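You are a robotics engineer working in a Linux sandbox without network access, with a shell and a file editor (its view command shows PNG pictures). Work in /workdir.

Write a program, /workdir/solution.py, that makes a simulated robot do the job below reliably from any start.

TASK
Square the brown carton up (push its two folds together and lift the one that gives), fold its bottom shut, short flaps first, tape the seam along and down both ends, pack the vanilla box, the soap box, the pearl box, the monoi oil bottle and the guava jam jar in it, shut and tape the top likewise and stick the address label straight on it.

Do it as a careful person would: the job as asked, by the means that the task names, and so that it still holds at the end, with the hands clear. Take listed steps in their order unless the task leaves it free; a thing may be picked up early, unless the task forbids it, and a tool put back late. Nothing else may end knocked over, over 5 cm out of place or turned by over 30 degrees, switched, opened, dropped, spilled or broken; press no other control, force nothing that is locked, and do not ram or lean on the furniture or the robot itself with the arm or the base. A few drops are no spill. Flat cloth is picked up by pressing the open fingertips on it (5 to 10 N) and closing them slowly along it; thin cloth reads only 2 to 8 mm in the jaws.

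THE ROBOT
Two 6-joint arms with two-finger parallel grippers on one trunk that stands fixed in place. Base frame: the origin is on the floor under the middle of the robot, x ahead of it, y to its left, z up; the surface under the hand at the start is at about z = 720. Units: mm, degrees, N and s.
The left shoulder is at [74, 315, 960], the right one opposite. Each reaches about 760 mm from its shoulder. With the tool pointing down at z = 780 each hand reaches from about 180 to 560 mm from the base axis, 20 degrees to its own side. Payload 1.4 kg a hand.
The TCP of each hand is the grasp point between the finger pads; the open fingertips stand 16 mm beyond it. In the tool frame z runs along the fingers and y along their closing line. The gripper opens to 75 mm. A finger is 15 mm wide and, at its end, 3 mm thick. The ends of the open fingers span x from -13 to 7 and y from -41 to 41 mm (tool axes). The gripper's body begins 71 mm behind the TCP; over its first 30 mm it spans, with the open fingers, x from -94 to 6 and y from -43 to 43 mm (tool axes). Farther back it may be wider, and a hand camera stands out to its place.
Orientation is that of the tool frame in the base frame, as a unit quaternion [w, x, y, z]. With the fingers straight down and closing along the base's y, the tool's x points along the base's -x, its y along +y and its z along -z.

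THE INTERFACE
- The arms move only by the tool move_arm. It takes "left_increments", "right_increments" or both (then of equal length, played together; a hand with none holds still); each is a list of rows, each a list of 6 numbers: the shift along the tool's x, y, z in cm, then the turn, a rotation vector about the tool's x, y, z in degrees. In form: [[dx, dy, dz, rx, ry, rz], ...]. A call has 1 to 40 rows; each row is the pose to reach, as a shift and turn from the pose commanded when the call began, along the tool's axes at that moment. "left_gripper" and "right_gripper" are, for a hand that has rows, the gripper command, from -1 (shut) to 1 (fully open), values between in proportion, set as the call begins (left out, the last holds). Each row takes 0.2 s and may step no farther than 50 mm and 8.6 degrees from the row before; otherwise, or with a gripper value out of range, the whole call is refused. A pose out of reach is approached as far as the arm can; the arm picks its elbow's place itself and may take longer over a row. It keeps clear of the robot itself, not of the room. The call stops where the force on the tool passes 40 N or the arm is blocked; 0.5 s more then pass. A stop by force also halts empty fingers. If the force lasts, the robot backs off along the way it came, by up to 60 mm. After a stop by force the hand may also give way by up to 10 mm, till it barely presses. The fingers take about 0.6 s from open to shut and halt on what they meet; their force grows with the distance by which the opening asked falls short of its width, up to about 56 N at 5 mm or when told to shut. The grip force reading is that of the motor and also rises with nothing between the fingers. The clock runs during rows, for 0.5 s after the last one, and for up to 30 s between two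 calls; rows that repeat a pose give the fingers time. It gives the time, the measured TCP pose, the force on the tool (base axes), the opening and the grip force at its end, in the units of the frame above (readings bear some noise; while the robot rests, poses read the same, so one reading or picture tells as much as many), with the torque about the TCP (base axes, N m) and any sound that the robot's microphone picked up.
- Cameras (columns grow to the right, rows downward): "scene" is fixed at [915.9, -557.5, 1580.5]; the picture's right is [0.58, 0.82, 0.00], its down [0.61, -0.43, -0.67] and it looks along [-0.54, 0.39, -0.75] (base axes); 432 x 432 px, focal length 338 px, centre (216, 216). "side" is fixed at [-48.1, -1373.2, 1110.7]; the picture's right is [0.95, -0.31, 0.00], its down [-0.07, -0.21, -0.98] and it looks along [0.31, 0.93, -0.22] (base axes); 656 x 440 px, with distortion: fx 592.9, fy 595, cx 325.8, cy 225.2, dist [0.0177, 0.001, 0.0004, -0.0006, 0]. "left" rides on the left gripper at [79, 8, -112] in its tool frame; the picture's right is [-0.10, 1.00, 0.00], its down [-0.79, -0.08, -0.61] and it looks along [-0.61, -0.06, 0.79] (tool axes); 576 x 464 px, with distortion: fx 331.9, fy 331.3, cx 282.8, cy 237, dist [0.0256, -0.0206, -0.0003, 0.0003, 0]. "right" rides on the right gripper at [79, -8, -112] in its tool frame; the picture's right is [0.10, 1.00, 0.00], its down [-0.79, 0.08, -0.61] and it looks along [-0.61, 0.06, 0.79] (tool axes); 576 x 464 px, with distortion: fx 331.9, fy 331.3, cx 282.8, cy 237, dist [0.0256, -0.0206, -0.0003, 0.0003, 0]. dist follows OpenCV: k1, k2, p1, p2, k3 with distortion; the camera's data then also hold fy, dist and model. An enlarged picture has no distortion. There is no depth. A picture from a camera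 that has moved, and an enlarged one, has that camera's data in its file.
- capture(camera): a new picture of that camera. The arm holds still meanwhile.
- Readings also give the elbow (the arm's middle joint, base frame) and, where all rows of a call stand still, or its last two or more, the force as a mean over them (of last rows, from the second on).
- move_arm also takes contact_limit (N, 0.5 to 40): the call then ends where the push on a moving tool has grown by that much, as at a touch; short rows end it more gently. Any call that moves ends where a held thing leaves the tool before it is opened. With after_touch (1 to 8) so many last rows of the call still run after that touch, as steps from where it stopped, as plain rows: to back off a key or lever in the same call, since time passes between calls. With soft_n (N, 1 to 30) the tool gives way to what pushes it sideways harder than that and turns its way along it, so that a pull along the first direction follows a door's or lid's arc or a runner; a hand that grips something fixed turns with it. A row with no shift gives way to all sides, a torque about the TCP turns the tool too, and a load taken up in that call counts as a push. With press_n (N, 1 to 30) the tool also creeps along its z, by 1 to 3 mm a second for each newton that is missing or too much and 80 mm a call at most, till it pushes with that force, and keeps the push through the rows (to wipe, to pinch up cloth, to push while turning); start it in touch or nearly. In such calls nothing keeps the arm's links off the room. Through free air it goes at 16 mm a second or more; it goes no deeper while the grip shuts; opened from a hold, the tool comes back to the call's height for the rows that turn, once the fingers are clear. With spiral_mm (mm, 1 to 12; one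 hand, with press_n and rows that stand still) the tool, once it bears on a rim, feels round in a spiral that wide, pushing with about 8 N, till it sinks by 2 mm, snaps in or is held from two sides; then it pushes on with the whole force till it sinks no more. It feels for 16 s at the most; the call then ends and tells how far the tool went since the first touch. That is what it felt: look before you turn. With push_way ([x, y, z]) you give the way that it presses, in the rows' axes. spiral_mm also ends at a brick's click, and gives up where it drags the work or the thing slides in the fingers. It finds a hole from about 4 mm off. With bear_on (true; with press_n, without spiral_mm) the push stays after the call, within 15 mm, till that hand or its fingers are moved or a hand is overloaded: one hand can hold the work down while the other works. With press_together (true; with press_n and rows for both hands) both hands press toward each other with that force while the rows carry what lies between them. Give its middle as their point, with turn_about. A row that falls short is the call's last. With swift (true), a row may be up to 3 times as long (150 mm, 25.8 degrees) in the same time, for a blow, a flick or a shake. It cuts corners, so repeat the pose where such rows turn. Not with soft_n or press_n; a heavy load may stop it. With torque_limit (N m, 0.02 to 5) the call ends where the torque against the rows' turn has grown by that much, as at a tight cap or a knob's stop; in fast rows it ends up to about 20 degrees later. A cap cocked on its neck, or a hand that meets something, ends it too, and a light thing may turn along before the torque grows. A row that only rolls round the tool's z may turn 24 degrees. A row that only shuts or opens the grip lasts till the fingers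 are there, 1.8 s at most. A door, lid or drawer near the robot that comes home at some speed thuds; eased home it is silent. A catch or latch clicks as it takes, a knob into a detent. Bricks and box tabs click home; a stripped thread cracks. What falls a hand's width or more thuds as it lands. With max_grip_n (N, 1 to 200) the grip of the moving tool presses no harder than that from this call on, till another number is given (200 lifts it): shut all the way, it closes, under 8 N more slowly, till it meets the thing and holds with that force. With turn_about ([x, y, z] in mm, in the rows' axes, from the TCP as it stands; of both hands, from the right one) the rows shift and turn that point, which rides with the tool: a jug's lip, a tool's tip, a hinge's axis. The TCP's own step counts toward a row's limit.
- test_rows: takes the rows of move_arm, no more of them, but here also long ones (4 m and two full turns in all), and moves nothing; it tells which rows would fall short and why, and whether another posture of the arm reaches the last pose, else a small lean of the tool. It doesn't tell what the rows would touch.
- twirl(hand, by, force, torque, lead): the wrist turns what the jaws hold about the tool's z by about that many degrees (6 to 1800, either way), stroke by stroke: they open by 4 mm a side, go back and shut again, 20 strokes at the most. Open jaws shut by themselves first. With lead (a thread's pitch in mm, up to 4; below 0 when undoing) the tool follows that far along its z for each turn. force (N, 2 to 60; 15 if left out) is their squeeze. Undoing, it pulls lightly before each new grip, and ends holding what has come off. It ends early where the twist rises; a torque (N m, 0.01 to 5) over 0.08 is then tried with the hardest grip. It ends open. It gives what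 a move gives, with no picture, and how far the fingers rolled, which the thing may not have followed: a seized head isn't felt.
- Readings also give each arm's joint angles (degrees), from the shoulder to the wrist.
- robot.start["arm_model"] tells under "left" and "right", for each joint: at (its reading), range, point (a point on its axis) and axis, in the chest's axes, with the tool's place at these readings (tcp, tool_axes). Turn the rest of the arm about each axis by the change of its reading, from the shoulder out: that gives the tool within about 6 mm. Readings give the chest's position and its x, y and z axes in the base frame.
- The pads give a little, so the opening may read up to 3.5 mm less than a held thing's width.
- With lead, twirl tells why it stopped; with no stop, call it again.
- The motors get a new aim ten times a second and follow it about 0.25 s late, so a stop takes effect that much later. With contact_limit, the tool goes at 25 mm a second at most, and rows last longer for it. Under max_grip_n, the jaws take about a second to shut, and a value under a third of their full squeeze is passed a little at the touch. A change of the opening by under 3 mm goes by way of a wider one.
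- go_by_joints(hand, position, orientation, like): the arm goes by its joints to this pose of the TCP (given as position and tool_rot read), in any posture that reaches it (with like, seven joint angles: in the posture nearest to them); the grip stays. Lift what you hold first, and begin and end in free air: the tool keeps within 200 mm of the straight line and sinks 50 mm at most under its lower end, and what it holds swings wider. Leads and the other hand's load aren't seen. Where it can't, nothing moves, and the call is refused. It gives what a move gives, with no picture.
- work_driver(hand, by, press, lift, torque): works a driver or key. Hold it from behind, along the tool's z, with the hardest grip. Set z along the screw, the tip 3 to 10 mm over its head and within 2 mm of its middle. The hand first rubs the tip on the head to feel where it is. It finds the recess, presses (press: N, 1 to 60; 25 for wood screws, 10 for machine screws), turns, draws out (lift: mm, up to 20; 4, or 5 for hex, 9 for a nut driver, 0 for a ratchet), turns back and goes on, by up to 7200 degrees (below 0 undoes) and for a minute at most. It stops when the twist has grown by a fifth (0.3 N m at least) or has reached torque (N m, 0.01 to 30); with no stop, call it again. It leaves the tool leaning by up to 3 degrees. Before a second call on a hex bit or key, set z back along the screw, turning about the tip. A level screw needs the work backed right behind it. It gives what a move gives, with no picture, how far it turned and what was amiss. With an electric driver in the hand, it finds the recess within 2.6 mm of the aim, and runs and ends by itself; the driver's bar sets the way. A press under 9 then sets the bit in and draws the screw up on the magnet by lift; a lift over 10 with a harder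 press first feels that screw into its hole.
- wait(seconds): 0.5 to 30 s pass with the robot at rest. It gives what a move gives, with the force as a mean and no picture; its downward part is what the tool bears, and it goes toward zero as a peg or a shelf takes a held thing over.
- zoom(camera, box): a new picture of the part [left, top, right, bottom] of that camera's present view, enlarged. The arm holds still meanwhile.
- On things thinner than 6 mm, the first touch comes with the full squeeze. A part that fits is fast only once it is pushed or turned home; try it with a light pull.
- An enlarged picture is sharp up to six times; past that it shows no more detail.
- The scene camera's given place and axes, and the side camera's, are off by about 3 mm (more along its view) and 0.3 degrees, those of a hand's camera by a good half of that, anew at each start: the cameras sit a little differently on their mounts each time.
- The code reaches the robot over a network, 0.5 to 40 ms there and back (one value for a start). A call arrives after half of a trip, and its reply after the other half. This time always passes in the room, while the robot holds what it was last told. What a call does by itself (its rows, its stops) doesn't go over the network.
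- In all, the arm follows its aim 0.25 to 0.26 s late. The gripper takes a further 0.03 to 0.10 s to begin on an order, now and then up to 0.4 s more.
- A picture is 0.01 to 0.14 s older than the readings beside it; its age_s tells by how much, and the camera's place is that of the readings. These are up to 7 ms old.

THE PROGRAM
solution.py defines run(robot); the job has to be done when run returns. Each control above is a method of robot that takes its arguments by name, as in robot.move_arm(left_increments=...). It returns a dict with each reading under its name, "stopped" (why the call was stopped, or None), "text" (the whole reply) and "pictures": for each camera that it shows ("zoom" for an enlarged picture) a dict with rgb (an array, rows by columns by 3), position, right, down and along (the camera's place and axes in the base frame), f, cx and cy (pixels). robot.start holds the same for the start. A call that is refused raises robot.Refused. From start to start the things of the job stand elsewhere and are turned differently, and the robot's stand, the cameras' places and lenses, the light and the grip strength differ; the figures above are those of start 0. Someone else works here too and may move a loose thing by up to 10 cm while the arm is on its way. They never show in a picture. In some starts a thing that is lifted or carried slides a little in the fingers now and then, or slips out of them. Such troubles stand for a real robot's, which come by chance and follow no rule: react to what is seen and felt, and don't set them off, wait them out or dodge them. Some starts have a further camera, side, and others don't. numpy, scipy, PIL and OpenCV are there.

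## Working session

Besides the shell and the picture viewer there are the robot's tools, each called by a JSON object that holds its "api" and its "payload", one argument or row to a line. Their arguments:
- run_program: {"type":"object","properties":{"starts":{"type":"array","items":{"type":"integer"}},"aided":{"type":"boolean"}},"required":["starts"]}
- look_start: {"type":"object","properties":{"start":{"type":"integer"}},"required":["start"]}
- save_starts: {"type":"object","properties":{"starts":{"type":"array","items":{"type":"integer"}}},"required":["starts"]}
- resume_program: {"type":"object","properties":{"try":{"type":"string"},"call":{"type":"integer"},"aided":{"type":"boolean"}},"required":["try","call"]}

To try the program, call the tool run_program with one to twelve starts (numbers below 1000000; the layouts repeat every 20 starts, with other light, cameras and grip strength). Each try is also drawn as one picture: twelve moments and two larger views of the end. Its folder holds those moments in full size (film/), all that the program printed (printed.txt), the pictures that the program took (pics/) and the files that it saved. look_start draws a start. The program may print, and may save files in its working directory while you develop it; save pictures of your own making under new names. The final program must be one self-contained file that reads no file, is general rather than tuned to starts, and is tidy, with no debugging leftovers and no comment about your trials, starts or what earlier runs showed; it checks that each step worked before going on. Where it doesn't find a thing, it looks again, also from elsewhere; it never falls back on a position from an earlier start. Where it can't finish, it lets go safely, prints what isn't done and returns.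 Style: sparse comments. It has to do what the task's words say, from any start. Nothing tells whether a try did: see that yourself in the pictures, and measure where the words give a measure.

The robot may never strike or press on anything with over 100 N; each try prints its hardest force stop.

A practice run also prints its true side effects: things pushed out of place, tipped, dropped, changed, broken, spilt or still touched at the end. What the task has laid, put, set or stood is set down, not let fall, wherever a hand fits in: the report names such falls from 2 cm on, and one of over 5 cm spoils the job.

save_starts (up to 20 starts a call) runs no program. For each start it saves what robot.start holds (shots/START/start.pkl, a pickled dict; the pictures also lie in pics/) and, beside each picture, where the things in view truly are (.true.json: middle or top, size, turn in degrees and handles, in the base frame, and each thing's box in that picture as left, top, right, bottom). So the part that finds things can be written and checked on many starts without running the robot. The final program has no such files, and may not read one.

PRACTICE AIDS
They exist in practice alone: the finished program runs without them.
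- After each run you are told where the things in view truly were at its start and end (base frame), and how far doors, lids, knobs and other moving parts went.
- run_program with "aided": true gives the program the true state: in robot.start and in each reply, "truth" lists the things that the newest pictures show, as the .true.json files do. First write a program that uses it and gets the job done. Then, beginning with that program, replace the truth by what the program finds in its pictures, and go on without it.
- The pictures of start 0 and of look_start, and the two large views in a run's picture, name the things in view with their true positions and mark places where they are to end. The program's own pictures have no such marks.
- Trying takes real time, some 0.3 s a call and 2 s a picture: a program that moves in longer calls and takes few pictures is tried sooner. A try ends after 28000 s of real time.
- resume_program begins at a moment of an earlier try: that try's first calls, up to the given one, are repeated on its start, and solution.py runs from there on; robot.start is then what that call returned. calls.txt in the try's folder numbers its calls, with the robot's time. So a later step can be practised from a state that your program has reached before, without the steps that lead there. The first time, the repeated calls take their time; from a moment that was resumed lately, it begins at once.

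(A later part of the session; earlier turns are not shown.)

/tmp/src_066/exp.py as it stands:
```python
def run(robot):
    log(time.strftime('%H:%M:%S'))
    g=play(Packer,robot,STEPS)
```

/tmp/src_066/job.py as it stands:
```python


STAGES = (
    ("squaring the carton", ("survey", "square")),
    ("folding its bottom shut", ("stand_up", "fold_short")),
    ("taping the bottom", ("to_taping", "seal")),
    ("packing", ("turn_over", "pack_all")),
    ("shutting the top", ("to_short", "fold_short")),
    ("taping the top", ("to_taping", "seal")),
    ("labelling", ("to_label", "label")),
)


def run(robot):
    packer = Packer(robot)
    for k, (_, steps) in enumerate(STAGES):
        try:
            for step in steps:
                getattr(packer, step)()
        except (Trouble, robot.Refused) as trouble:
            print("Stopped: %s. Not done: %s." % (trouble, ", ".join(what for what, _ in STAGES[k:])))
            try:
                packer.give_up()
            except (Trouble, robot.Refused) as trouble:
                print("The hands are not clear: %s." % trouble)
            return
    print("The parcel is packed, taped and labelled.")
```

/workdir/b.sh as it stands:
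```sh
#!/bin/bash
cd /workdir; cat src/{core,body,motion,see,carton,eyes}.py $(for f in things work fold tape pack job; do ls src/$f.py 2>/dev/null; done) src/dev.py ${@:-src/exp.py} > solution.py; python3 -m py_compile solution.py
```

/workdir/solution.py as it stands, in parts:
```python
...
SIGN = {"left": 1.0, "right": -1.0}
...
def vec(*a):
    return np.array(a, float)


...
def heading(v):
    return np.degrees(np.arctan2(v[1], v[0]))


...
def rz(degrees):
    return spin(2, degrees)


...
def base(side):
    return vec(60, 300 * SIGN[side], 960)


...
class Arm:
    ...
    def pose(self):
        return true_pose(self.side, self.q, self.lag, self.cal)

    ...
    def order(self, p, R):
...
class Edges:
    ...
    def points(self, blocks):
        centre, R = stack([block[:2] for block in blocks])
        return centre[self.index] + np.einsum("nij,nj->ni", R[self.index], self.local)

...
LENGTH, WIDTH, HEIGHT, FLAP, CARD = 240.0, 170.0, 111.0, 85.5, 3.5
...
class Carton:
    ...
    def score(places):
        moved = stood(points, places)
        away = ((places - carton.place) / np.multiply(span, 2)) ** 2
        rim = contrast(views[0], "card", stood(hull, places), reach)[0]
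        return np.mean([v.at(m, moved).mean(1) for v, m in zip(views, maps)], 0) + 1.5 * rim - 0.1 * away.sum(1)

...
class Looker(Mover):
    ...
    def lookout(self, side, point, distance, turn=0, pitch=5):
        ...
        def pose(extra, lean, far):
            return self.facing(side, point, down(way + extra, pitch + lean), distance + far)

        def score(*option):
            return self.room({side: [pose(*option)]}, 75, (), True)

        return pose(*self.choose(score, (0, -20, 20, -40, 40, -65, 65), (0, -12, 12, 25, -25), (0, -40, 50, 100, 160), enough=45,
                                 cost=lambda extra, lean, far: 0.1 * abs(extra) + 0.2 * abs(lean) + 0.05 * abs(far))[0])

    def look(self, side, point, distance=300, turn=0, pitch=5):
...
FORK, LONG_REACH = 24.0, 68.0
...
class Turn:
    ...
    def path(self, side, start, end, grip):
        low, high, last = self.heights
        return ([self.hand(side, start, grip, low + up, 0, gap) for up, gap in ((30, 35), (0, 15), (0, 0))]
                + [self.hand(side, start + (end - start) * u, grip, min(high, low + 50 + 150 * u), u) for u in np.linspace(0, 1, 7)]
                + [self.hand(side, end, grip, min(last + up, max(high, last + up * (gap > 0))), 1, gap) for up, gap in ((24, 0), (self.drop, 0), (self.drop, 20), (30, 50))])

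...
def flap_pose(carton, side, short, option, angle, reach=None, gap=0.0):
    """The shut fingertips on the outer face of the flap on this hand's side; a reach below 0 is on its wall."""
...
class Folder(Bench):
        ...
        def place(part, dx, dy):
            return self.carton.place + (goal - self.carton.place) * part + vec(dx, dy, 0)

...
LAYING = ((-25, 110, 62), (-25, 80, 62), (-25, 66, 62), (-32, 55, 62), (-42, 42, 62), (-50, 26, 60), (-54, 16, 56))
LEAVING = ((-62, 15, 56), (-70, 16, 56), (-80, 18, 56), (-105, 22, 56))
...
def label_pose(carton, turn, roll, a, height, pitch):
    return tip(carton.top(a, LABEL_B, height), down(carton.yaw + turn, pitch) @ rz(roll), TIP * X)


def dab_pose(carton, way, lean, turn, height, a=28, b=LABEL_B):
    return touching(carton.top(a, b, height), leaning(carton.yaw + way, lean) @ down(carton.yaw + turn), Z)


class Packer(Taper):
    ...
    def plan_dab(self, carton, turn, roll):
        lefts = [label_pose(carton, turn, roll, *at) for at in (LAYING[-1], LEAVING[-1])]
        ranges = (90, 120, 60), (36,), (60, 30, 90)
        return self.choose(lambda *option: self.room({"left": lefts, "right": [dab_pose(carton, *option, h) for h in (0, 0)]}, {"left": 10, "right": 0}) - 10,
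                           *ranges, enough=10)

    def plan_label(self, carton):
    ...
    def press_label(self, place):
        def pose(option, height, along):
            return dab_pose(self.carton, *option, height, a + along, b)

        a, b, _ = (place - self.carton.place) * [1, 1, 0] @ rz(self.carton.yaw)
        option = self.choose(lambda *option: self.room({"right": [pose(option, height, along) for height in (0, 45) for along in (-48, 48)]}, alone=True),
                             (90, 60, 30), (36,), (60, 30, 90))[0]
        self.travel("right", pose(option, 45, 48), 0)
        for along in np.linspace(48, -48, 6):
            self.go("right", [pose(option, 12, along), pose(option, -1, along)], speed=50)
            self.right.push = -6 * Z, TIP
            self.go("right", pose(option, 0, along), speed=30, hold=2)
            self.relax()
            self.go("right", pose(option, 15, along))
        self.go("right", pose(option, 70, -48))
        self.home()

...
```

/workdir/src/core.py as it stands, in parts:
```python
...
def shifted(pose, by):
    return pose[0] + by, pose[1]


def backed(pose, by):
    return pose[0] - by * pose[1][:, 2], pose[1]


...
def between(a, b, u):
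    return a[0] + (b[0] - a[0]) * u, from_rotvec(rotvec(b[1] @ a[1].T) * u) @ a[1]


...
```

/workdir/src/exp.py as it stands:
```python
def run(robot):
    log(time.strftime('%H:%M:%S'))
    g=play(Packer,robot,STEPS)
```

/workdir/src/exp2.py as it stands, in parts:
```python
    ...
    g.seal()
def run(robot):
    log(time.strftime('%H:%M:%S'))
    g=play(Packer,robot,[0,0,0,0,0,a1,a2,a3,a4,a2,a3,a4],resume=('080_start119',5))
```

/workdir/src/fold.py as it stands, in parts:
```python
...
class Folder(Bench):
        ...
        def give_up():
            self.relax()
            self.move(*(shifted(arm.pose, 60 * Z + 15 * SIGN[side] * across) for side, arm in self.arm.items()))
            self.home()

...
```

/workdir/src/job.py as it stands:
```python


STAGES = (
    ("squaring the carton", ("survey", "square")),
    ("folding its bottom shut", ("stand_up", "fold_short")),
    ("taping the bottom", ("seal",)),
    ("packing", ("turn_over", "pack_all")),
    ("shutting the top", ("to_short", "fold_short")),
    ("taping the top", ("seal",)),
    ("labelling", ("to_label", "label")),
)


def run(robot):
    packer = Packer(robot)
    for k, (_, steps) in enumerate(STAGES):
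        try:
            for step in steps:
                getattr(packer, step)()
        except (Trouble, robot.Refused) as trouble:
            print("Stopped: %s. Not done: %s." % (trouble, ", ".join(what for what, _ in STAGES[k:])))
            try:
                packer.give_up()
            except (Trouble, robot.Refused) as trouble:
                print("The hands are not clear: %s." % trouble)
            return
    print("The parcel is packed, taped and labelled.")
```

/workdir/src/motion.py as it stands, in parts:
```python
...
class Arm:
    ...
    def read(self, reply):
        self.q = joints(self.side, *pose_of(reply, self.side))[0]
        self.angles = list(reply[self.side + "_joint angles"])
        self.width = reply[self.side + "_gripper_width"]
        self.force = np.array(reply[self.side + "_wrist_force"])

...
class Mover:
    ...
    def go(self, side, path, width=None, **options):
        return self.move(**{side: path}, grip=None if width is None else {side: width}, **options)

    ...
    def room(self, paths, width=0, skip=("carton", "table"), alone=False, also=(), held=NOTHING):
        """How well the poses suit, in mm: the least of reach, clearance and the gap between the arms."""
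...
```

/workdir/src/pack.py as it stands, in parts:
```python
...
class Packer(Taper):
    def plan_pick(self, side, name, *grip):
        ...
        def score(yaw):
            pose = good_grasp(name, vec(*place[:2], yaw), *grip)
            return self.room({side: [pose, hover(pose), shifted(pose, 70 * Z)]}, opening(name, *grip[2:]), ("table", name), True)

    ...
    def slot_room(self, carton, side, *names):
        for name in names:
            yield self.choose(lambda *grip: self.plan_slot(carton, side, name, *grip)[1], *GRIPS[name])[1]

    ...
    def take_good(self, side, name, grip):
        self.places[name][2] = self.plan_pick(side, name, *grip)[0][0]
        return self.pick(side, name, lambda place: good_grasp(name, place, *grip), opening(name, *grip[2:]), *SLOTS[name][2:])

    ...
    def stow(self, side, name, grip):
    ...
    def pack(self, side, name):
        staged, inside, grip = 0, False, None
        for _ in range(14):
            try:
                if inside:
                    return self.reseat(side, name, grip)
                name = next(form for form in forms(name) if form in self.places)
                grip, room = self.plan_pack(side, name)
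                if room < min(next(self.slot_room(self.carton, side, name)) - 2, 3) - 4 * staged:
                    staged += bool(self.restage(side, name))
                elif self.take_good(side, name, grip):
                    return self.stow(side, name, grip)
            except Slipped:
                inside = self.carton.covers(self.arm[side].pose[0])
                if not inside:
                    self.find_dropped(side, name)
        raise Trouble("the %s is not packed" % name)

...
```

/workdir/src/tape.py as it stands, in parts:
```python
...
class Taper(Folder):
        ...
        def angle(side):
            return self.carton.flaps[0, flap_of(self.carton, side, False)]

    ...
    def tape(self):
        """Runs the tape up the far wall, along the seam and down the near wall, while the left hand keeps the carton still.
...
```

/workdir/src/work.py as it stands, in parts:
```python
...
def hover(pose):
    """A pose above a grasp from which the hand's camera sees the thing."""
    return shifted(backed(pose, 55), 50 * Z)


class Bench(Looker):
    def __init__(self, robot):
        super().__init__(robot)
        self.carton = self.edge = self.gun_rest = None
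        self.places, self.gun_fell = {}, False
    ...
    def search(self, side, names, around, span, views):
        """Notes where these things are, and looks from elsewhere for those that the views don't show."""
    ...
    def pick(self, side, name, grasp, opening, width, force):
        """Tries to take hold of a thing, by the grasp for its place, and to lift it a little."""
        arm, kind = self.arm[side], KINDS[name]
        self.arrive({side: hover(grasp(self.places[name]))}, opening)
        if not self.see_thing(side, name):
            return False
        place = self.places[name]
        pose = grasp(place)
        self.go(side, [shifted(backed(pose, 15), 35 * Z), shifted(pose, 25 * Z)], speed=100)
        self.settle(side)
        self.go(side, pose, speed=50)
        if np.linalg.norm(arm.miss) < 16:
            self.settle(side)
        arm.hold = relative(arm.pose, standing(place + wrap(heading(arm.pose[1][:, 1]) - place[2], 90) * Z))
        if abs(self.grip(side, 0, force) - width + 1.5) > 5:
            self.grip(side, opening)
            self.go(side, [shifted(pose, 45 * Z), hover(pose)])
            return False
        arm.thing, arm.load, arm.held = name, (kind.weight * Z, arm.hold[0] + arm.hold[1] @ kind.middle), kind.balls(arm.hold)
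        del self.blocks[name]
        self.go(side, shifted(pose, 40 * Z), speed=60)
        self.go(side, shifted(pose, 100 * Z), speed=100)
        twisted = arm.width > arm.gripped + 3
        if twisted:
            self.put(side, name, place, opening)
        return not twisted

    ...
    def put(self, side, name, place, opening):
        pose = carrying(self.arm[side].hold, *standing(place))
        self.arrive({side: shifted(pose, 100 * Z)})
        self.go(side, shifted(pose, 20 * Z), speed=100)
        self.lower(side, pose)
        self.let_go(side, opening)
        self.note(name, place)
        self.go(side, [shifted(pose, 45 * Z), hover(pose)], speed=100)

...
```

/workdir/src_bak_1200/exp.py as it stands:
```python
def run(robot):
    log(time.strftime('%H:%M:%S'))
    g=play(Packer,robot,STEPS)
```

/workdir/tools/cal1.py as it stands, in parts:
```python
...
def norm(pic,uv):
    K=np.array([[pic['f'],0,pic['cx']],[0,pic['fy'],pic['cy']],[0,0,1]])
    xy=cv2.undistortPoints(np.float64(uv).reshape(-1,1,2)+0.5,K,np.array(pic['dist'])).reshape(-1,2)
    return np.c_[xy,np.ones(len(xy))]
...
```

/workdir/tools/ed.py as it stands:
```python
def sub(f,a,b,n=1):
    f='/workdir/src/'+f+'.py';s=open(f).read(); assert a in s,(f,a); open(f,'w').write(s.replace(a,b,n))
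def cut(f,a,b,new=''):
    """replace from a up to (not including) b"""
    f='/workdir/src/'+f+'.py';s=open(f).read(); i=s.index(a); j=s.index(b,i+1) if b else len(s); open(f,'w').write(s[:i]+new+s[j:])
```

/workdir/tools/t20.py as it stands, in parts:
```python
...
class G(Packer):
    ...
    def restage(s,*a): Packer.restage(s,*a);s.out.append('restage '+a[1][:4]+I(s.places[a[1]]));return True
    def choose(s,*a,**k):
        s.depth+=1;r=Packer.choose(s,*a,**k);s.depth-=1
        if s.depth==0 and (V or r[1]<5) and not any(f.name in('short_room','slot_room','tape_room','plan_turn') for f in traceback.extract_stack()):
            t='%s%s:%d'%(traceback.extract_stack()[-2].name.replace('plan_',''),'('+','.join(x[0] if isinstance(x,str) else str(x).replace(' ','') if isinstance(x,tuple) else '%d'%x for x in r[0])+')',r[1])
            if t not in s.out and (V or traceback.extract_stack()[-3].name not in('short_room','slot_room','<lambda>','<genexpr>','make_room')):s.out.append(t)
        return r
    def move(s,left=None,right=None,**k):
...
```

```bash
cd /workdir && cp -r src src_bak_1430 && cat > /tmp/e.py <<'EOF'
exec(open('tools/ed.py').read())
sub('work','''    return shifted(backed(pose, 55), 50 * Z)
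''','''    return shifted(backed(pose, 55), 50 * Z)


def descent(pose):
    near = shifted(backed(pose, 15), 35 * Z)
    return [hover(pose), between(hover(pose), near, 0.5), near, shifted(pose, 25 * Z), pose]
''')
sub('work','''        self.go(side, [shifted(backed(pose, 15), 35 * Z), shifted(pose, 25 * Z)], speed=100)
''','''        if not self.go(side, descent(pose)[2:4], speed=100):
            self.go(side, [shifted(pose, 100 * Z), shifted(pose, 25 * Z)], speed=100)
''')
sub('pack','''self.room({side: [pose, hover(pose), shifted(pose, 70 * Z)]}, opening''','''self.room({side: descent(pose) + [shifted(pose, 70 * Z)]}, opening''')
sub('pack','''        staged, inside, grip = 0, False, None
''','''        staged, missed, inside, grip = 0, 0, False, None
''')
sub('pack','''                if room < min(next(self.slot_room(self.carton, side, name)) - 2, 3) - 4 * staged:
                    staged += bool(self.restage(side, name))
                elif self.take_good(side, name, grip):
                    return self.stow(side, name, grip)
''','''                if missed > 2 or room < min(next(self.slot_room(self.carton, side, name)) - 2, 3) - 4 * staged:
                    missed = 0
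                    staged += bool(self.restage(side, name))
                elif self.take_good(side, name, grip):
                    return self.stow(side, name, grip)
                else:
                    missed += 1
''')
cut('job','def run(robot):',None,'''def run(robot):
    packer = Packer(robot)
    for k, (_, steps) in enumerate(STAGES):
        try:
            for step in steps:
                getattr(packer, step)()
        except Exception as trouble:
            print("Stopped: %s. Not done: %s." % (trouble, ", ".join(what for what, _ in STAGES[k:])))
            try:
                packer.give_up()
            except (Trouble, robot.Refused) as more:
                print("The hands are not clear: %s." % more)
            return
    print("The parcel is packed, taped and labelled.")
''')
EOF
python3 /tmp/e.py && ./b.sh && nproc && (for L in '[0,1,2,3,4]' '[5,6,7,8,9]' '[10,11,12,13,14]' '[15,16,17,18,19]'; do OMP_NUM_THREADS=1 timeout 280 python3 tools/t20.py $L > /tmp/o_${L:1:2}.txt 2>&1 & done; wait; cat /tmp/o_*.txt | grep "pack_all\|Error\|Trouble" | cut -c1-260); cat src/{core,body,motion,see,carton,eyes,things,work,fold,tape,pack,job}.py | awk 'length>120' | wc -l;  for f in core body motion see carton eyes things work fold tape pack job; do awk -v f=$f 'length>130{print f":"FNR":"$0}' src/$f.py; done
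```

```text
2
   pack_all 403,100,-30 cpu3 drag398,30,-105:66 drag403,100,-30:80
   pack_all 400,-30,-100 cpu3 drag400,-30,-100:89
   pack_all 406,100,-30 cpu3 drag391,50,-110:17 REACH travel r 0 drag406,100,-30:69
   pack_all 490,60,-30 cpu3 pack(46,0):-53 restage vani415,-330,-5 drag485,10,-100:27 drag490,60,-30:65 pack(34,-6):-4 restage pear415,280,-3 pack(9,0):-1 restage mono415,280,-3
   pack_all 465,60,-30 cpu3 pack(46,0):-81 BODY put r -5 restage vani370,-330,-6 drag450,10,-105:38 drag465,60,-30:68 pack(34,-6):3 pick(-88):3 slot(0,0):4 pack(0,0):-18 restage mono370,330,6
   pack_all 439,60,-30 cpu3 pack(46,12):-49 BODY put r 1 restage vani364,-330,-6 drag434,10,-105:42 drag439,60,-30:73 pack(40,-14):-19 restage soap364,430,23
   pack_all 394,100,-30 cpu4 drag399,30,-105:59 drag394,100,-30:80 pack(34,-6):-18 restage(10,0,0):-4 pick(-14):-4 restage soap294,430,59
   pack_all 430,100,-30 cpu3 drag425,50,-110:23 drag430,100,-30:61 pack(9,0):-172 restage mono355,330,6
   pack_all 402,100,-30 cpu3 drag397,50,-110:31 drag402,100,-30:68 pack(34,-6):0 restage soap512,280,-3 pack(11,0):-78 restage guav307,330,37
   pack_all 400,100,-30 cpu4 drag395,70,-110:21 drag400,100,-30:64 pack(34,-6):-3 restage soap265,530,78 pack(34,-6):-5 restage pear420,330,5
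   pack_all 397,100,-30 cpu3 drag392,50,-110:36 drag397,100,-30:69
   pack_all 405,100,-30 cpu4 drag400,50,-105:28 drag405,100,-30:77 pack(34,-6):-25 restage soap310,530,73
   pack_all 400,60,-30 cpu3 drag395,10,-105:68 drag400,60,-30:83 pack(40,-6):-10 restage(20,0,0):-4 pick(-6):-4 restage pear360,330,36
   pack_all 392,100,-30 cpu3 drag397,70,-105:35 drag392,100,-30:74 pack(34,-6):-4 restage soap392,330,-25
   pack_all 445,60,-30 cpu3 drag450,10,-105:23 drag445,60,-30:68 pack(34,-6):-7 restage soap370,480,30 pack(34,-6):4 slot(0,0):4
   pack_all 397,100,-30 cpu4 drag402,30,-105:57 drag397,100,-30:79 pack(46,-14):-4 restage soap262,530,19 pack(34,-6):-10 restage(30,0,0):-1 pick(311):-1 restage pear297,530,44
   pack_all 391,100,-30 cpu3 drag396,30,-105:61 drag391,100,-30:81
   pack_all 439,100,-30 cpu3 pack(46,12):-85 restage vani364,-430,-23 drag434,30,-105:42 drag439,100,-30:71 pack(34,-6):-5 restage pear364,480,31
   pack_all 487,100,-20 cpu4 slot(0,0):2 REACH travel r -2 REACH stow r -2 REACH leave r -2 drag492,30,-105:20 REACH travel r 0 drag487,100,-20:52 pack(4,0):-19 restage(52,0,0):-2 pick(-83):-2 restage mono412,330,5
   pack_all 394,100,-30 cpu2 drag389,70,-110:26 drag394,100,-30:66
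120
motion:10:BODY = ((25, 0, 828), (138, 426, 30)), ((0, 0, 1200), (40, 40, 400)), ((60, 300, 920), (50, 50, 70)), ((60, -300, 920), (50, 50, 70))
motion:191:            self.take(self.robot.go_by_joints(hand=arm.side, position=pose[0].tolist(), orientation=[w, x, y, z], like=arm.angles))
motion:208:                orders[side].append(self.arm[side].order(*between(path[k], path[k + 1], (t - times[k]) / (times[k + 1] - times[k]))))
motion:247:        return block_gap(balls, [block for name, blocks in self.blocks.items() if name not in skip for block in blocks] + list(also))
motion:255:        balls = {side: self.arm[side].balls(pose, each(width, side), held if side == list(paths)[-1] else NOTHING) for side, pose in poses.items()}
motion:268:        return min(block_gap(arm.balls(commands, 0)[:, 6:], self.blocks["robot"]).min() + 3, (MOST_LEAD + 26 - arm.lead(pose, push)) / 2)
see:131:                    points[:, i], points[:, j], points[:, k] = si * half[i], sj * half[j], np.linspace(6 - half[k], half[k] - 6, len(points))
see:144:        crease = (t0 < 1e4) & (t2 < 1e4) & (((n0 * n2).sum(1) < 0.8) | (abs(((rays[2] * t2[:, None] - rays[0] * t0[:, None]) * n0).sum(1)) > 7))
see:149:        keep = (t1 > distance - 4) & (outer | crease) & (view.at(view.clear, points) > 0) & ((points - view.p) @ view.R[:, 2] > 40)
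see:165:        rgb = np.mean([cv2.remap(self.view.rgb, np.float32(line + k * beside), None, cv2.INTER_LINEAR) for k in (-4, -2, 0, 2, 4)], 0)
carton:115:        total += ((edges.weight * np.exp(-(edges.offset / pixels) ** 2) - np.where(edges.outer, 0.4, 0.15)) * np.where(edges.outer, 1, 1.6)).sum()
eyes:5:HAND_SHAPES = (np.array([(7, 0, 16), (-13, 0, 16), (7, 3, 16), (-13, 3, 16), (7, 10, -20), (7, 0, -62), (7, 28, -62), (-60, 0, -35),
eyes:6:                         (-60, 14, -35), (-100, 0, -55), (-100, 28, -62)], float), corners((vec(-44, 0, -80), np.eye(3), vec(54, 46, 20))))
eyes:36:                for shape in (HAND_SHAPES[0] + arm.width / 2 * Y, (HAND_SHAPES[0] + arm.width / 2 * Y) * [1, -1, 1], HAND_SHAPES[1]):
things:52:    "monoi oil bottle": Kind([("yellow", drum(13.5, 61, 78)), ("yellow", drum(13.5, 78, 78)), ("other", np.vstack([drum(18, 3, 48), drum(13.5, 78, 78)]))],
things:54:    "guava jam jar": Kind([("gold", drum(19, 48, 66)), ("warm", np.vstack([drum(23, 4, 38), drum(19, 66, 66)])), ("red", drum(23, 4, 40))],
things:59:                     [HANDLE, ((86, 86, 58), (37.5, 8.5, 29)), ((70, 60, 54), (120, -33, 27))], 360, 4.2, (20, 0, 29), must_show=[1]),
things:111:    filled = np.max([v.at(image, inner).mean(1) - 0.75 * v.at(image, outer).mean(1) for v in views for image in [v.soft(shade, 2).prod(-1)]], 0)
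work:97:                finds = {form: find(views, form, around, (*span, 180)) for form in (forms(name) if name in self.places else [name])}
work:194:                views += [self.look(side, middle + 70 * s * Y * (turn < 0), far, s * turn, pitch) for far, turn, pitch in STATIONS]
fold:35:        self.stance, self.yaw, self.half, self.heights, self.ahead, self.force, self.pairs = stance, yaw, half, heights, ahead, force, pairs
fold:48:                + [self.hand(side, start + (end - start) * u, grip, min(high, low + 50 + 150 * u), u) for u in np.linspace(0, 1, 7)]
fold:49:                + [self.hand(side, end, grip, min(last + up, max(high, last + up * (gap > 0))), 1, gap) for up, gap in ((24, 0), (self.drop, 0), (self.drop, 20), (30, 50))])
fold:90:        stops = [stop_pose(c, along, left_pitch, *at) for c, at in ((carton, (5, 60)), (carton, (5, 0)), (carton, ()), (there, (0, 14)))]
fold:91:        forks = [fork_pose(c, along, right_pitch, *at) for c, at in ((carton, (carton.walls, 8, 60)), (carton, (carton.walls, 8)), (carton, (88,)), (there, (88,)))]
fold:98:                           (110,) if carton.walls < 5 else (0, 55, 110), cost=lambda a, l, r, shift: 0.04 * (abs(a) + l + r) + 0.01 * shift)
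fold:215:            return self.choose(lambda grip: self.room({side: turn.path(side, self.carton.place, place, grip)}, grip[0], alone=True), grips, enough=25)
fold:217:        plans = max(([best(side, grips) for side, grips in zip(SIGN, pair)] for pair in turn.pairs), key=lambda plans: min(room for _, room in plans))
fold:240:            moved = self.move(**{side: [shifted(path[k], trim[side] * (squeeze > 0) + up * Z) for up in ups] for side, path in paths.items()}, **options)
fold:334:                    press(**{side: ([max(angle - k, rest(side)) for k in (10, 0)], 64, 4.5 * (angle > rest(side) + 10)) for side in SIGN})
fold:342:            self.move(**{side: [flap_pose(self.carton, side, True, options[side], angle, 55, gap) for angle, gap in ((95, 8), (70, 25), (40, 55))]
fold:359:                           SIGN, (0, 2), ways, (30, 15, 45), (0, -50, 50), cost=lambda side, k, way, pitch, along: 0.05 * abs(pitch - 30) + 0.06 * abs(along))
fold:373:            self.go(side, [shifted(path[0], lift * Z)] + [shifted(pose, (lift - 20) * Z) for pose in path[2:5]] + [shifted(path[6], lift * Z)], speed=70, turn=25)
fold:392:        return place(*self.choose(score, parts, (0, -30, 30), (0, -50, 50), enough=8, cost=lambda part, dx, dy: 6 * (1 - part) + 0.2 * np.hypot(dx, dy) * part ** 2)[0])
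tape:35:    skew, bank = np.interp(a, (-120, 120), (near_skew, far_skew)), np.interp(a, (-135, -115, 115, 135), (near_bank, 0, 0, far_bank))
tape:53:    """How much of the seam (0) or of the wall at one end (-1, 1) is redder along its middle than beside it; None if it is not seen."""
tape:77:        plans = [self.choose(lambda twist: score(rows, twist), twists, enough=22, cost=lambda twist: 0.6 * abs(twist[0]) + abs(twist[1]))
tape:130:            moved = self.move(**{side: flap_pose(self.carton, side, False, option, angle), other.side: other.aim}, speed=80, hold=1)
tape:149:            self.move(**{first: self.arm[first].aim, second: [flap_pose(self.carton, second, False, options[second], angle(second), *at)
tape:273:        self.go("left", [straddle_pose(self.carton, *straddle, 20), shifted(straddle_pose(self.carton, *straddle, 50), rz(self.carton.yaw) @ vec(-30, 130, 0))])
pack:45:    return [pose(a + 1.2 * tilt, 0, 215, tilt), pose(a + tilt, 0.2 * b, 145, 0.7 * tilt), pose(a + 0.5 * tilt, 0.8 * b, 78, 0.3 * tilt),
pack:82:        return self.choose(score, place[2] + np.arange(0, 360, period) if period else heading(place - base(side)) + vec(0, 25, -25, 50, -50, 75, -75))
pack:88:            return self.room({side: slot_path(carton, name, pitch, along, turn, tilt)}, SLOTS[name][2] + 8, alone=True, also=panels) + 8
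pack:117:        alongs, skews = (length * vec(0, -0.2, 0.2, -0.33, -0.42), (0, -15, 15, -30, 30)) if length > 1.5 * width else ((0,), (0,))
pack:120:        next(score(*self.choose(score, self.edge + vec(45, 80, 120, 160, 200, 250), SIGN[side] * vec(330, 280, 380, 430, 230, 480, 530, 180), (0, 30, -30))[0]))
pack:215:        return self.choose(lambda *option: self.room({"left": lefts, "right": [dab_pose(carton, *option, h) for h in (0, 0)]}, {"left": 10, "right": 0}) - 10,
pack:221:            yield self.room({"left": [grasp, hover(grasp), shifted(grasp, 120 * Z)]}, 34, ("label", "table", "carton"), True, [carton.bulk()])
pack:279:        option = self.choose(lambda *option: self.room({"right": [pose(option, height, along) for height in (0, 45) for along in (-48, 48)]}, alone=True),
```

```bash
cd /workdir && cp src_bak_1430/work.py src/work.py && cat > /tmp/e.py <<'EOF'
exec(open('tools/ed.py').read())
sub('work','[shifted(backed(pose, 15), 35 * Z), shifted(pose, 25 * Z)]','[shifted(pose, 70 * Z), shifted(pose, 25 * Z)]')
sub('work','self.go(side, [shifted(pose, 45 * Z), hover(pose)])','self.go(side, [shifted(pose, 70 * Z), hover(pose)])')
sub('work','self.go(side, [shifted(pose, 45 * Z), hover(pose)], speed=100)','self.go(side, [shifted(pose, 70 * Z), hover(pose)], speed=100)')
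sub('pack','descent(pose) + [shifted(pose, 70 * Z)]','[pose, hover(pose), shifted(pose, 70 * Z)]')
EOF
python3 /tmp/e.py; diff src_bak_1430/pack.py src/pack.py; diff src_bak_1430/job.py src/job.py; cat > tools/wrap.py <<'EOF'
import ast,io,sys,tokenize
LIM=125
def breaks(line,stack):
    """candidate (column, depth, indent) for one physical line, given the brackets open before it"""
    out=[];st=list(stack);q=None
    for i,ch in enumerate(line):
        if q:
            if ch==q:q=None
            continue
        if ch in '"\'':q=ch
        elif ch=='#':break
        elif ch in '([{':st.append(i+1)
        elif ch in ')]}':st.pop()
        elif ch==' ' and st and line[:i].strip():
            if line[i-1]==',' and not __import__('re').search(r'(lambda[^:]*|for [\w, ()*]*)$',line[:i].split(' in ')[-1] if ' for ' in line[:i] and line[:i].rfind(' in ')>line[:i].rfind(' for ') else line[:i]):out.append((i,len(st),st[-1],0))
            elif line[i:].startswith((' for ',' if ',' else ',' and ',' or ')):out.append((i,len(st),st[-1],0))
            elif line[i:].startswith((' + ',' - ',' & ',' | ',' * ')):out.append((i,len(st),st[-1],0.8))
    return out,st
def wrap(text):
    res=[];stack=[];todo=text.split('\n');doc=False
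    while todo:
        line=todo.pop(0)
        n=line.count('"""')
        if doc or n:
            doc^=n%2==1;res.append(line);continue
        c,st=breaks(line,stack)
        if len(line)>LIM:
            c=[x for x in c if x[0]<=LIM and x[2]<x[0]-6]
            fit=[x for x in c if x[2]+len(line)-x[0]-1<=LIM] or [x for x in c if x[0]-x[2]>30]
            if fit:
                i,_,ind,_=min(fit,key=lambda x:(x[1]+x[3],-x[0]))
                todo[:0]=[line[:i],' '*ind+line[i+1:]];continue
        res.append(line);stack=st
    return '\n'.join(res)
t=''.join(open('src/%s.py'%f).read() for f in 'core body motion see carton eyes things work fold tape pack job'.split())
w=wrap(t);assert ast.dump(ast.parse(t))==ast.dump(ast.parse(w))
open(sys.argv[1],'w').write(w)
for l in w.split('\n'):
    if len(l)>LIM:print(len(l),l)
EOF
python3 tools/wrap.py /tmp/final.py; python3 tools/unused.py | head -20
```

```text
165c165
<         staged, inside, grip = 0, False, None
---
>         staged, missed, inside, grip = 0, 0, False, None
172c172,173
<                 if room < min(next(self.slot_room(self.carton, side, name)) - 2, 3) - 4 * staged:
---
>                 if missed > 2 or room < min(next(self.slot_room(self.carton, side, name)) - 2, 3) - 4 * staged:
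>                     missed = 0
175a177,178
>                 else:
>                     missed += 1
20c20
<         except (Trouble, robot.Refused) as trouble:
---
>         except Exception as trouble:
24,25c24,25
<             except (Trouble, robot.Refused) as trouble:
<                 print("The hands are not clear: %s." % trouble)
---
>             except (Trouble, robot.Refused) as more:
>                 print("The hands are not clear: %s." % more)
127             middle, half, high = ring[k] + edge / 2 - R[:, 1] * CARD / 2, np.linalg.norm(edge) / 2, HEIGHT / 2 - CARD * (k % 2)
140         self.stance, self.yaw, self.half, self.heights, self.ahead, self.force, self.pairs = stance, yaw, half, heights, ahead, force, pairs
126             """The hands sag under the load, which each step makes up for; the squeeze magnifies a difference between them."""
135     """How much of the seam (0) or of the wall at one end (-1, 1) is redder along its middle than beside it; None if it is not seen."""
158         return self.choose(lambda *option: self.room({"left": lefts, "right": [dab_pose(carton, *option, h) for h in (0, 0)]}, {"left": 10, "right": 0}) - 10,
unused: []
2577 lines; >140: 21 >120: 120 173
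```

```bash
cd /workdir && cat > /tmp/e.py <<'EOF'
exec(open('tools/ed.py').read())
sub('carton','''            middle, half, high = ring[k] + edge / 2 - R[:, 1] * CARD / 2, np.linalg.norm(edge) / 2, HEIGHT / 2 - CARD * (k % 2)
''','''            middle = ring[k] + edge / 2 - R[:, 1] * CARD / 2
            half, high = np.linalg.norm(edge) / 2, HEIGHT / 2 - CARD * (k % 2)
''')
sub('fold','''        self.stance, self.yaw, self.half, self.heights, self.ahead, self.force, self.pairs = stance, yaw, half, heights, ahead, force, pairs
''','''        self.stance, self.yaw, self.half, self.heights = stance, yaw, half, heights
        self.ahead, self.force, self.pairs = ahead, force, pairs
''')
sub('fold','The hands sag under the load, which each step makes up for; the squeeze magnifies a difference between them.','Each step makes up for the hands\' sag under the load; the squeeze magnifies a difference between them.')
sub('tape','How much of the seam (0) or of the wall at one end (-1, 1) is redder along its middle than beside it; None if it is not seen.','How much of the seam (0) or of an end wall (-1, 1) is redder along its middle than beside it; None if unseen.')
sub('pack','''        lefts = [label_pose(carton, turn, roll, *at) for at in (LAYING[-1], LEAVING[-1])]
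        ranges = (90, 120, 60), (36,), (60, 30, 90)
        return self.choose(lambda *option: self.room({"left": lefts, "right": [dab_pose(carton, *option, h) for h in (0, 0)]}, {"left": 10, "right": 0}) - 10,
                           *ranges, enough=10)
''','''        def score(*option):
            return self.room({"left": lefts, "right": [dab_pose(carton, *option, 0)] * 2}, {"left": 10, "right": 0}) - 10

        lefts = [label_pose(carton, turn, roll, *at) for at in (LAYING[-1], LEAVING[-1])]
        return self.choose(score, (90, 120, 60), (36,), (60, 30, 90), enough=10)
''')
EOF
python3 /tmp/e.py && ./b.sh && timeout 100 python3 tools/t20.py '[1]' | tail -4; python3 tools/wrap.py solution.py && python3 -m py_compile solution.py && cp solution.py old/final_1435.py; head -22 solution.py; grep -n "open(\|pickle\|truth\|TRUTH\|log(" solution.py; cat src/{core,body,motion,see,carton,eyes,things,work,fold,tape,pack,job}.py | diff - solution.py | grep '^>' | sed -n 1,24p
```

```text
   seal 412,-114,5 cpu1 drag410,-110,5:46
   pack_all 400,-30,-100 cpu1 drag400,-30,-100:89
   seal 391,-80,10 cpu6 bring(390,-80,10):3 drag395,-55,-45:77 drag390,-80,10:80 slant(22):3 roller((5,0)):-15 BODY shut_long l -1 BODY roll l -1 BODY roll l -1 BODY roll l -1 BODY roll l -1 roller((5,0)):-13
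   t747 calls 371 cpu 12
"""Squares, folds, tapes, packs, closes and labels a carton with two soft arms."""
import itertools
import re

import cv2
import numpy as np
from scipy.ndimage import gaussian_filter1d
from scipy.spatial.transform import Rotation

X, Y, Z = np.eye(3)
TABLE = 720.0
SIGN = {"left": 1.0, "right": -1.0}
OTHER = {"left": "right", "right": "left"}


class Trouble(Exception):
    pass


class Slipped(Trouble):
    pass

2003:            red = np.log(np.maximum(colours[..., 0] - colours[..., 1], 0) + 8)
> BODY = ((25, 0, 828), (138, 426, 30)), ((0, 0, 1200), (40, 40, 400)), ((60, 300, 920), (50, 50, 70)), ((60, -300, 920),
>                                                                                                        (50, 50, 70))
>         options = dict(options,
>                        **{side + "_gripper": float(np.clip(width / 37.5 - 1, -1, 1)) for side, width in grip.items()})
>             self.take(self.robot.go_by_joints(hand=arm.side, position=pose[0].tolist(), orientation=[w, x, y, z],
>                                               like=arm.angles))
>         times = np.cumsum([0] + [max(max(d / speed, a / turn, 1e-4)
>                                      for d, a in (apart(p[k], p[k + 1]) for p in paths.values()))
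>                 orders[side].append(self.arm[side].order(*between(path[k], path[k + 1],
>                                                                   (t - times[k]) / (times[k + 1] - times[k]))))
>         return block_gap(balls, [block for name, blocks in self.blocks.items() if name not in skip for block in blocks]
>                          + list(also))
>         balls = {side: self.arm[side].balls(pose, each(width, side), held if side == list(paths)[-1] else NOTHING)
>                  for side, pose in poses.items()}
>         return min(block_gap(arm.balls(commands, 0)[:, 6:], self.blocks["robot"]).min() + 3,
>                    (MOST_LEAD + 26 - arm.lead(pose, push)) / 2)
>                     points[:, i], points[:, j], points[:, k] = si * half[i], sj * half[j], np.linspace(6 - half[k], half[k]
>                                                                                                        - 6, len(points))
>         crease = (t0 < 1e4) & (t2 < 1e4) & (((n0 * n2).sum(1) < 0.8)
>                                             | (abs(((rays[2] * t2[:, None] - rays[0] * t0[:, None]) * n0).sum(1)) > 7))
>         keep = (t1 > distance
>                 - 4) & (outer | crease) & (view.at(view.clear, points) > 0) & ((points - view.p) @ view.R[:, 2] > 40)
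>         self.index, self.local, self.uv, self.normal, self.outer = (a[keep]
>                                                                     for a in (self.index, self.local, uv, normal, outer))
```

```bash
cd /workdir && cat > /tmp/e.py <<'EOF'
exec(open('tools/ed.py').read())
sub('motion','((0, 0, 1200), (40, 40, 400)), ((60','((0, 0, 1200), (40, 40, 400)),\n        ((60')
sub('motion','BODY = ((25','BODY = (((25')
sub('motion','((60, -300, 920), (50, 50, 70))','((60, -300, 920), (50, 50, 70)))')
sub('motion','''                orders[side].append(self.arm[side].order(*between(path[k], path[k + 1], (t - times[k]) / (times[k + 1] - times[k]))))
''','''                pose = between(path[k], path[k + 1], (t - times[k]) / (times[k + 1] - times[k]))
                orders[side].append(self.arm[side].order(*pose))
''')
sub('see','''                    points[:, i], points[:, j], points[:, k] = si * half[i], sj * half[j], np.linspace(6 - half[k], half[k] - 6, len(points))
''','''                    points[:, i], points[:, j] = si * half[i], sj * half[j]
                    points[:, k] = np.linspace(6 - half[k], half[k] - 6, len(points))
''')
sub('tape','''    skew, bank = np.interp(a, (-120, 120), (near_skew, far_skew)), np.interp(''','''    skew = np.interp(a, (-120, 120), (near_skew, far_skew))
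    bank = np.interp(''')
sub('pack','''        return self.choose(score, place[2] + np.arange(0, 360, period) if period else heading(place - base(side)) + vec(0, 25, -25, 50, -50, 75, -75))
''','''        if period:
            return self.choose(score, place[2] + np.arange(0, 360, period))
        return self.choose(score, heading(place - base(side)) + vec(0, 25, -25, 50, -50, 75, -75))
''')
sub('pack','''        next(score(*self.choose(score, self.edge + vec(45, 80, 120, 160, 200, 250), SIGN[side] * vec(330, 280, 380, 430, 230, 480, 530, 180), (0, 30, -30))[0]))
''','''        xs, ys = self.edge + vec(45, 80, 120, 160, 200, 250), SIGN[side] * vec(330, 280, 380, 430, 230, 480, 530, 180)
        next(score(*self.choose(score, xs, ys, (0, 30, -30))[0]))
''')
sub('pack','''        alongs, skews = (length * vec(0, -0.2, 0.2, -0.33, -0.42), (0, -15, 15, -30, 30)) if length > 1.5 * width else ((0,), (0,))
''','''        alongs = skews = (0,)
        if length > 1.5 * width:
            alongs, skews = length * vec(0, -0.2, 0.2, -0.33, -0.42), (0, -15, 15, -30, 30)
''')
sub('pack','''        a, b, _ = (place - self.carton.place) * [1, 1, 0] @ rz(self.carton.yaw)
        option = self.choose(lambda *option: self.room({"right": [pose(option, height, along) for height in (0, 45) for along in (-48, 48)]}, alone=True),
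                             (90, 60, 30), (36,), (60, 30, 90))[0]
''','''        def score(*option):
            return self.room({"right": [pose(option, height, along) for height in (0, 45) for along in (-48, 48)]}, alone=True)

        a, b, _ = (place - self.carton.place) * [1, 1, 0] @ rz(self.carton.yaw)
        option = self.choose(score, (90, 60, 30), (36,), (60, 30, 90))[0]
''')
EOF
python3 /tmp/e.py; sed -i 's/^LIM=125/LIM=130/' tools/wrap.py; python3 tools/wrap.py solution.py; cat src/{core,body,motion,see,carton,eyes,things,work,fold,tape,pack,job}.py | diff - solution.py | grep '^>' | cut -c3-
```

```text
            self.take(self.robot.go_by_joints(hand=arm.side, position=pose[0].tolist(), orientation=[w, x, y, z],
                                              like=arm.angles))
        return block_gap(balls, [block for name, blocks in self.blocks.items() if name not in skip for block in blocks]
                         + list(also))
        balls = {side: self.arm[side].balls(pose, each(width, side), held if side == list(paths)[-1] else NOTHING)
                 for side, pose in poses.items()}
        return min(block_gap(arm.balls(commands, 0)[:, 6:], self.blocks["robot"]).min() + 3,
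                   (MOST_LEAD + 26 - arm.lead(pose, push)) / 2)
        crease = (t0 < 1e4) & (t2 < 1e4) & (((n0 * n2).sum(1) < 0.8)
                                            | (abs(((rays[2] * t2[:, None] - rays[0] * t0[:, None]) * n0).sum(1)) > 7))
        keep = (t1 > distance
                - 4) & (outer | crease) & (view.at(view.clear, points) > 0) & ((points - view.p) @ view.R[:, 2] > 40)
        rgb = np.mean([cv2.remap(self.view.rgb, np.float32(line + k * beside), None, cv2.INTER_LINEAR)
                       for k in (-4, -2, 0, 2, 4)], 0)
        total += ((edges.weight * np.exp(-(edges.offset / pixels) ** 2) - np.where(edges.outer, 0.4, 0.15))
                  * np.where(edges.outer, 1, 1.6)).sum()
HAND_SHAPES = (np.array([(7, 0, 16), (-13, 0, 16), (7, 3, 16), (-13, 3, 16), (7, 10, -20), (7, 0, -62), (7, 28, -62),
                         (-60, 0, -35),
                         (-60, 14, -35), (-100, 0, -55), (-100, 28, -62)], float),
               corners((vec(-44, 0, -80), np.eye(3), vec(54, 46, 20))))
                for shape in (HAND_SHAPES[0] + arm.width / 2 * Y, (HAND_SHAPES[0] + arm.width / 2 * Y) * [1, -1, 1],
                              HAND_SHAPES[1]):
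    "monoi oil bottle": Kind([("yellow", drum(13.5, 61, 78)), ("yellow", drum(13.5, 78, 78)),
                              ("other", np.vstack([drum(18, 3, 48), drum(13.5, 78, 78)]))],
    "guava jam jar": Kind([("gold", drum(19, 48, 66)), ("warm", np.vstack([drum(23, 4, 38), drum(19, 66, 66)])),
                           ("red", drum(23, 4, 40))],
                     [HANDLE, ((86, 86, 58), (37.5, 8.5, 29)), ((70, 60, 54), (120, -33, 27))], 360, 4.2, (20, 0, 29),
                     must_show=[1]),
    filled = np.max([v.at(image, inner).mean(1) - 0.75 * v.at(image, outer).mean(1) for v in views
                     for image in [v.soft(shade, 2).prod(-1)]], 0)
                finds = {form: find(views, form, around, (*span, 180))
                         for form in (forms(name) if name in self.places else [name])}
                views += [self.look(side, middle + 70 * s * Y * (turn < 0), far, s * turn, pitch)
                          for far, turn, pitch in STATIONS]
                + [self.hand(side, start + (end - start) * u, grip, min(high, low + 50 + 150 * u), u)
                   for u in np.linspace(0, 1, 7)]
                + [self.hand(side, end, grip, min(last + up, max(high, last + up * (gap > 0))), 1, gap)
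                   for up, gap in ((24, 0), (self.drop, 0), (self.drop, 20), (30, 50))])
        stops = [stop_pose(c, along, left_pitch, *at)
                 for c, at in ((carton, (5, 60)), (carton, (5, 0)), (carton, ()), (there, (0, 14)))]
        forks = [fork_pose(c, along, right_pitch, *at)
                 for c, at in ((carton, (carton.walls, 8, 60)), (carton, (carton.walls, 8)), (carton, (88,)), (there, (88,)))]
                           (110,) if carton.walls < 5 else (0, 55, 110),
                           cost=lambda a, l, r, shift: 0.04 * (abs(a) + l + r) + 0.01 * shift)
            return self.choose(lambda grip: self.room({side: turn.path(side, self.carton.place, place, grip)}, grip[0],
                                                      alone=True), grips, enough=25)
        plans = max(([best(side, grips) for side, grips in zip(SIGN, pair)] for pair in turn.pairs),
                    key=lambda plans: min(room for _, room in plans))
            moved = self.move(**{side: [shifted(path[k], trim[side] * (squeeze > 0) + up * Z) for up in ups]
                                 for side, path in paths.items()}, **options)
                    press(**{side: ([max(angle - k, rest(side)) for k in (10, 0)], 64, 4.5 * (angle > rest(side) + 10))
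                             for side in SIGN})
            self.move(**{side: [flap_pose(self.carton, side, True, options[side], angle, 55, gap)
                                for angle, gap in ((95, 8), (70, 25), (40, 55))]
                           SIGN, (0, 2), ways, (30, 15, 45), (0, -50, 50),
                           cost=lambda side, k, way, pitch, along: 0.05 * abs(pitch - 30) + 0.06 * abs(along))
            self.go(side, [shifted(path[0], lift * Z)] + [shifted(pose, (lift - 20) * Z) for pose in path[2:5]]
                    + [shifted(path[6], lift * Z)], speed=70, turn=25)
        return place(*self.choose(score, parts, (0, -30, 30), (0, -50, 50), enough=8,
                                  cost=lambda part, dx, dy: 6 * (1 - part) + 0.2 * np.hypot(dx, dy) * part ** 2)[0])
        plans = [self.choose(lambda twist: score(rows, twist), twists, enough=22,
                             cost=lambda twist: 0.6 * abs(twist[0]) + abs(twist[1]))
            moved = self.move(**{side: flap_pose(self.carton, side, False, option, angle), other.side: other.aim}, speed=80,
                              hold=1)
            self.move(**{first: self.arm[first].aim,
                         second: [flap_pose(self.carton, second, False, options[second], angle(second), *at)
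        self.go("left", [straddle_pose(self.carton, *straddle, 20),
                         shifted(straddle_pose(self.carton, *straddle, 50), rz(self.carton.yaw) @ vec(-30, 130, 0))])
    return [pose(a + 1.2 * tilt, 0, 215, tilt), pose(a + tilt, 0.2 * b, 145, 0.7 * tilt),
            pose(a + 0.5 * tilt, 0.8 * b, 78, 0.3 * tilt),
            return self.room({side: slot_path(carton, name, pitch, along, turn, tilt)}, SLOTS[name][2] + 8, alone=True,
                             also=panels) + 8
            yield self.room({"left": [grasp, hover(grasp), shifted(grasp, 120 * Z)]}, 34, ("label", "table", "carton"), True,
                            [carton.bulk()])
```

```bash
cd /workdir && cat > /tmp/e.py <<'EOF'
exec(open('tools/ed.py').read())
sub('see','''        keep = (t1 > distance - 4) & (outer | crease) & (view.at(view.clear, points) > 0) & ((points - view.p) @ view.R[:, 2] > 40)
''','''        in_view = (view.at(view.clear, points) > 0) & ((points - view.p) @ view.R[:, 2] > 40)
        keep = (t1 > distance - 4) & (outer | crease) & in_view
''')
sub('eyes','''(7, 28, -62), (-60, 0, -35),
                         (-60, 14''','''(7, 28, -62),
                         (-60, 0, -35), (-60, 14''')
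sub('pack',''' 0.7 * tilt), pose(a + 0.5 * tilt, 0.8 * b, 78, 0.3 * tilt),
            pose(a, b, 20, 0)''',''' 0.7 * tilt),
            pose(a + 0.5 * tilt, 0.8 * b, 78, 0.3 * tilt), pose(a, b, 20, 0)''')
import re
t=open('src/tape.py').read()
t2=re.sub(r'self.move\(\*\*\{first: self.arm\[first\].aim, second: \[flap_pose\(self.carton, second, False, options\[second\], angle\(second\), \*at\)\n +for at in \(\(35, 14\), \(LONG_REACH, 14\), \(LONG_REACH, 0\)\)\]\}, speed=80\)',
 '''path = [flap_pose(self.carton, second, False, options[second], angle(second), *at)
                    for at in ((35, 14), (LONG_REACH, 14), (LONG_REACH, 0))]
            self.move(**{first: self.arm[first].aim, second: path}, speed=80)''',t)
assert t2!=t; open('src/tape.py','w').write(t2)
EOF
python3 /tmp/e.py; ./b.sh && timeout 100 python3 tools/t20.py '[4]' | tail -4 | cut -c1-200; python3 tools/wrap.py solution.py && python3 -m py_compile solution.py && cp solution.py old/final_1435.py; python3 tools/unused.py; grep -n '^ *#' solution.py | cut -c1-150 | head -60
```

```text
   pack_all 465,60,-30 cpu1 pack(46,0):-81 BODY put r -5 restage vani370,-330,-6 drag450,10,-105:38 drag465,60,-30:68 pack(34,-6):3 pick(-88):3 slot(0,0):4 pack(9,0):-17 restage mono370,330,6
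   to_short 420,0,-90 cpu0 drag420,0,-90:98
   seal 436,-80,10 cpu8 drag458,-40,-40:42 drag435,-80,10:44
   t788 calls 402 cpu 13
unused: []
2593 lines; >140: 17 >120: 104 173
24:# Geometry. A pose is (point, axes); most functions also take stacks of them.
131:# The arms
185:# Shapes for keeping clear: balls (x, y, z, radius) for the robot, blocks (centre, axes, half size) for the rest
253:# Moving
480:                # At full stretch, a small miss of the tool is a large one of the joints
615:# Seeing
824:# The carton
985:# Cameras and calibration
1102:# The loose things
1282:# Keeping track of the carton and the things
1507:# Squaring, turning and folding the carton
1562:# The open hand turns with the wall and keeps the tube from shearing; the shut one is its pivot
1750:            # Coming back down at the end of a lift takes friction off the lead, which would else count as a blocked arm
1927:# Shutting the long flaps and taping the seam
1933:# The roller's way: along the seam, above the top, and the gun's lean. Leaning more at the far end, the gun's side
1934:# plate would meet the edge; leaning less at the near end, its blade cuts the tape.
1944:# For the sake of reach, the gun may be skewed and banked a little at the near and the far end
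1985:            # Glare adds white, which leaves this difference as it is
2059:            # On a flap that has caught on a short one, the finger lags or slides toward the crease
2212:        # Resting on the top, the roller shows how much higher it truly is than reckoned
2214:        # On its flaps, the carton swings a little to the right as the roller meets the wall
2278:# Packing and labelling
2281:# For each thing: its place in the carton and how far it leans as it goes in, then the height, width and force of the grip
2291:# The pitches, and the shifts along the thing, with which it may be gripped
2335:# The label hangs from the fingers: its far end touches first, then it is bowed down. Along, height and pitch.
```

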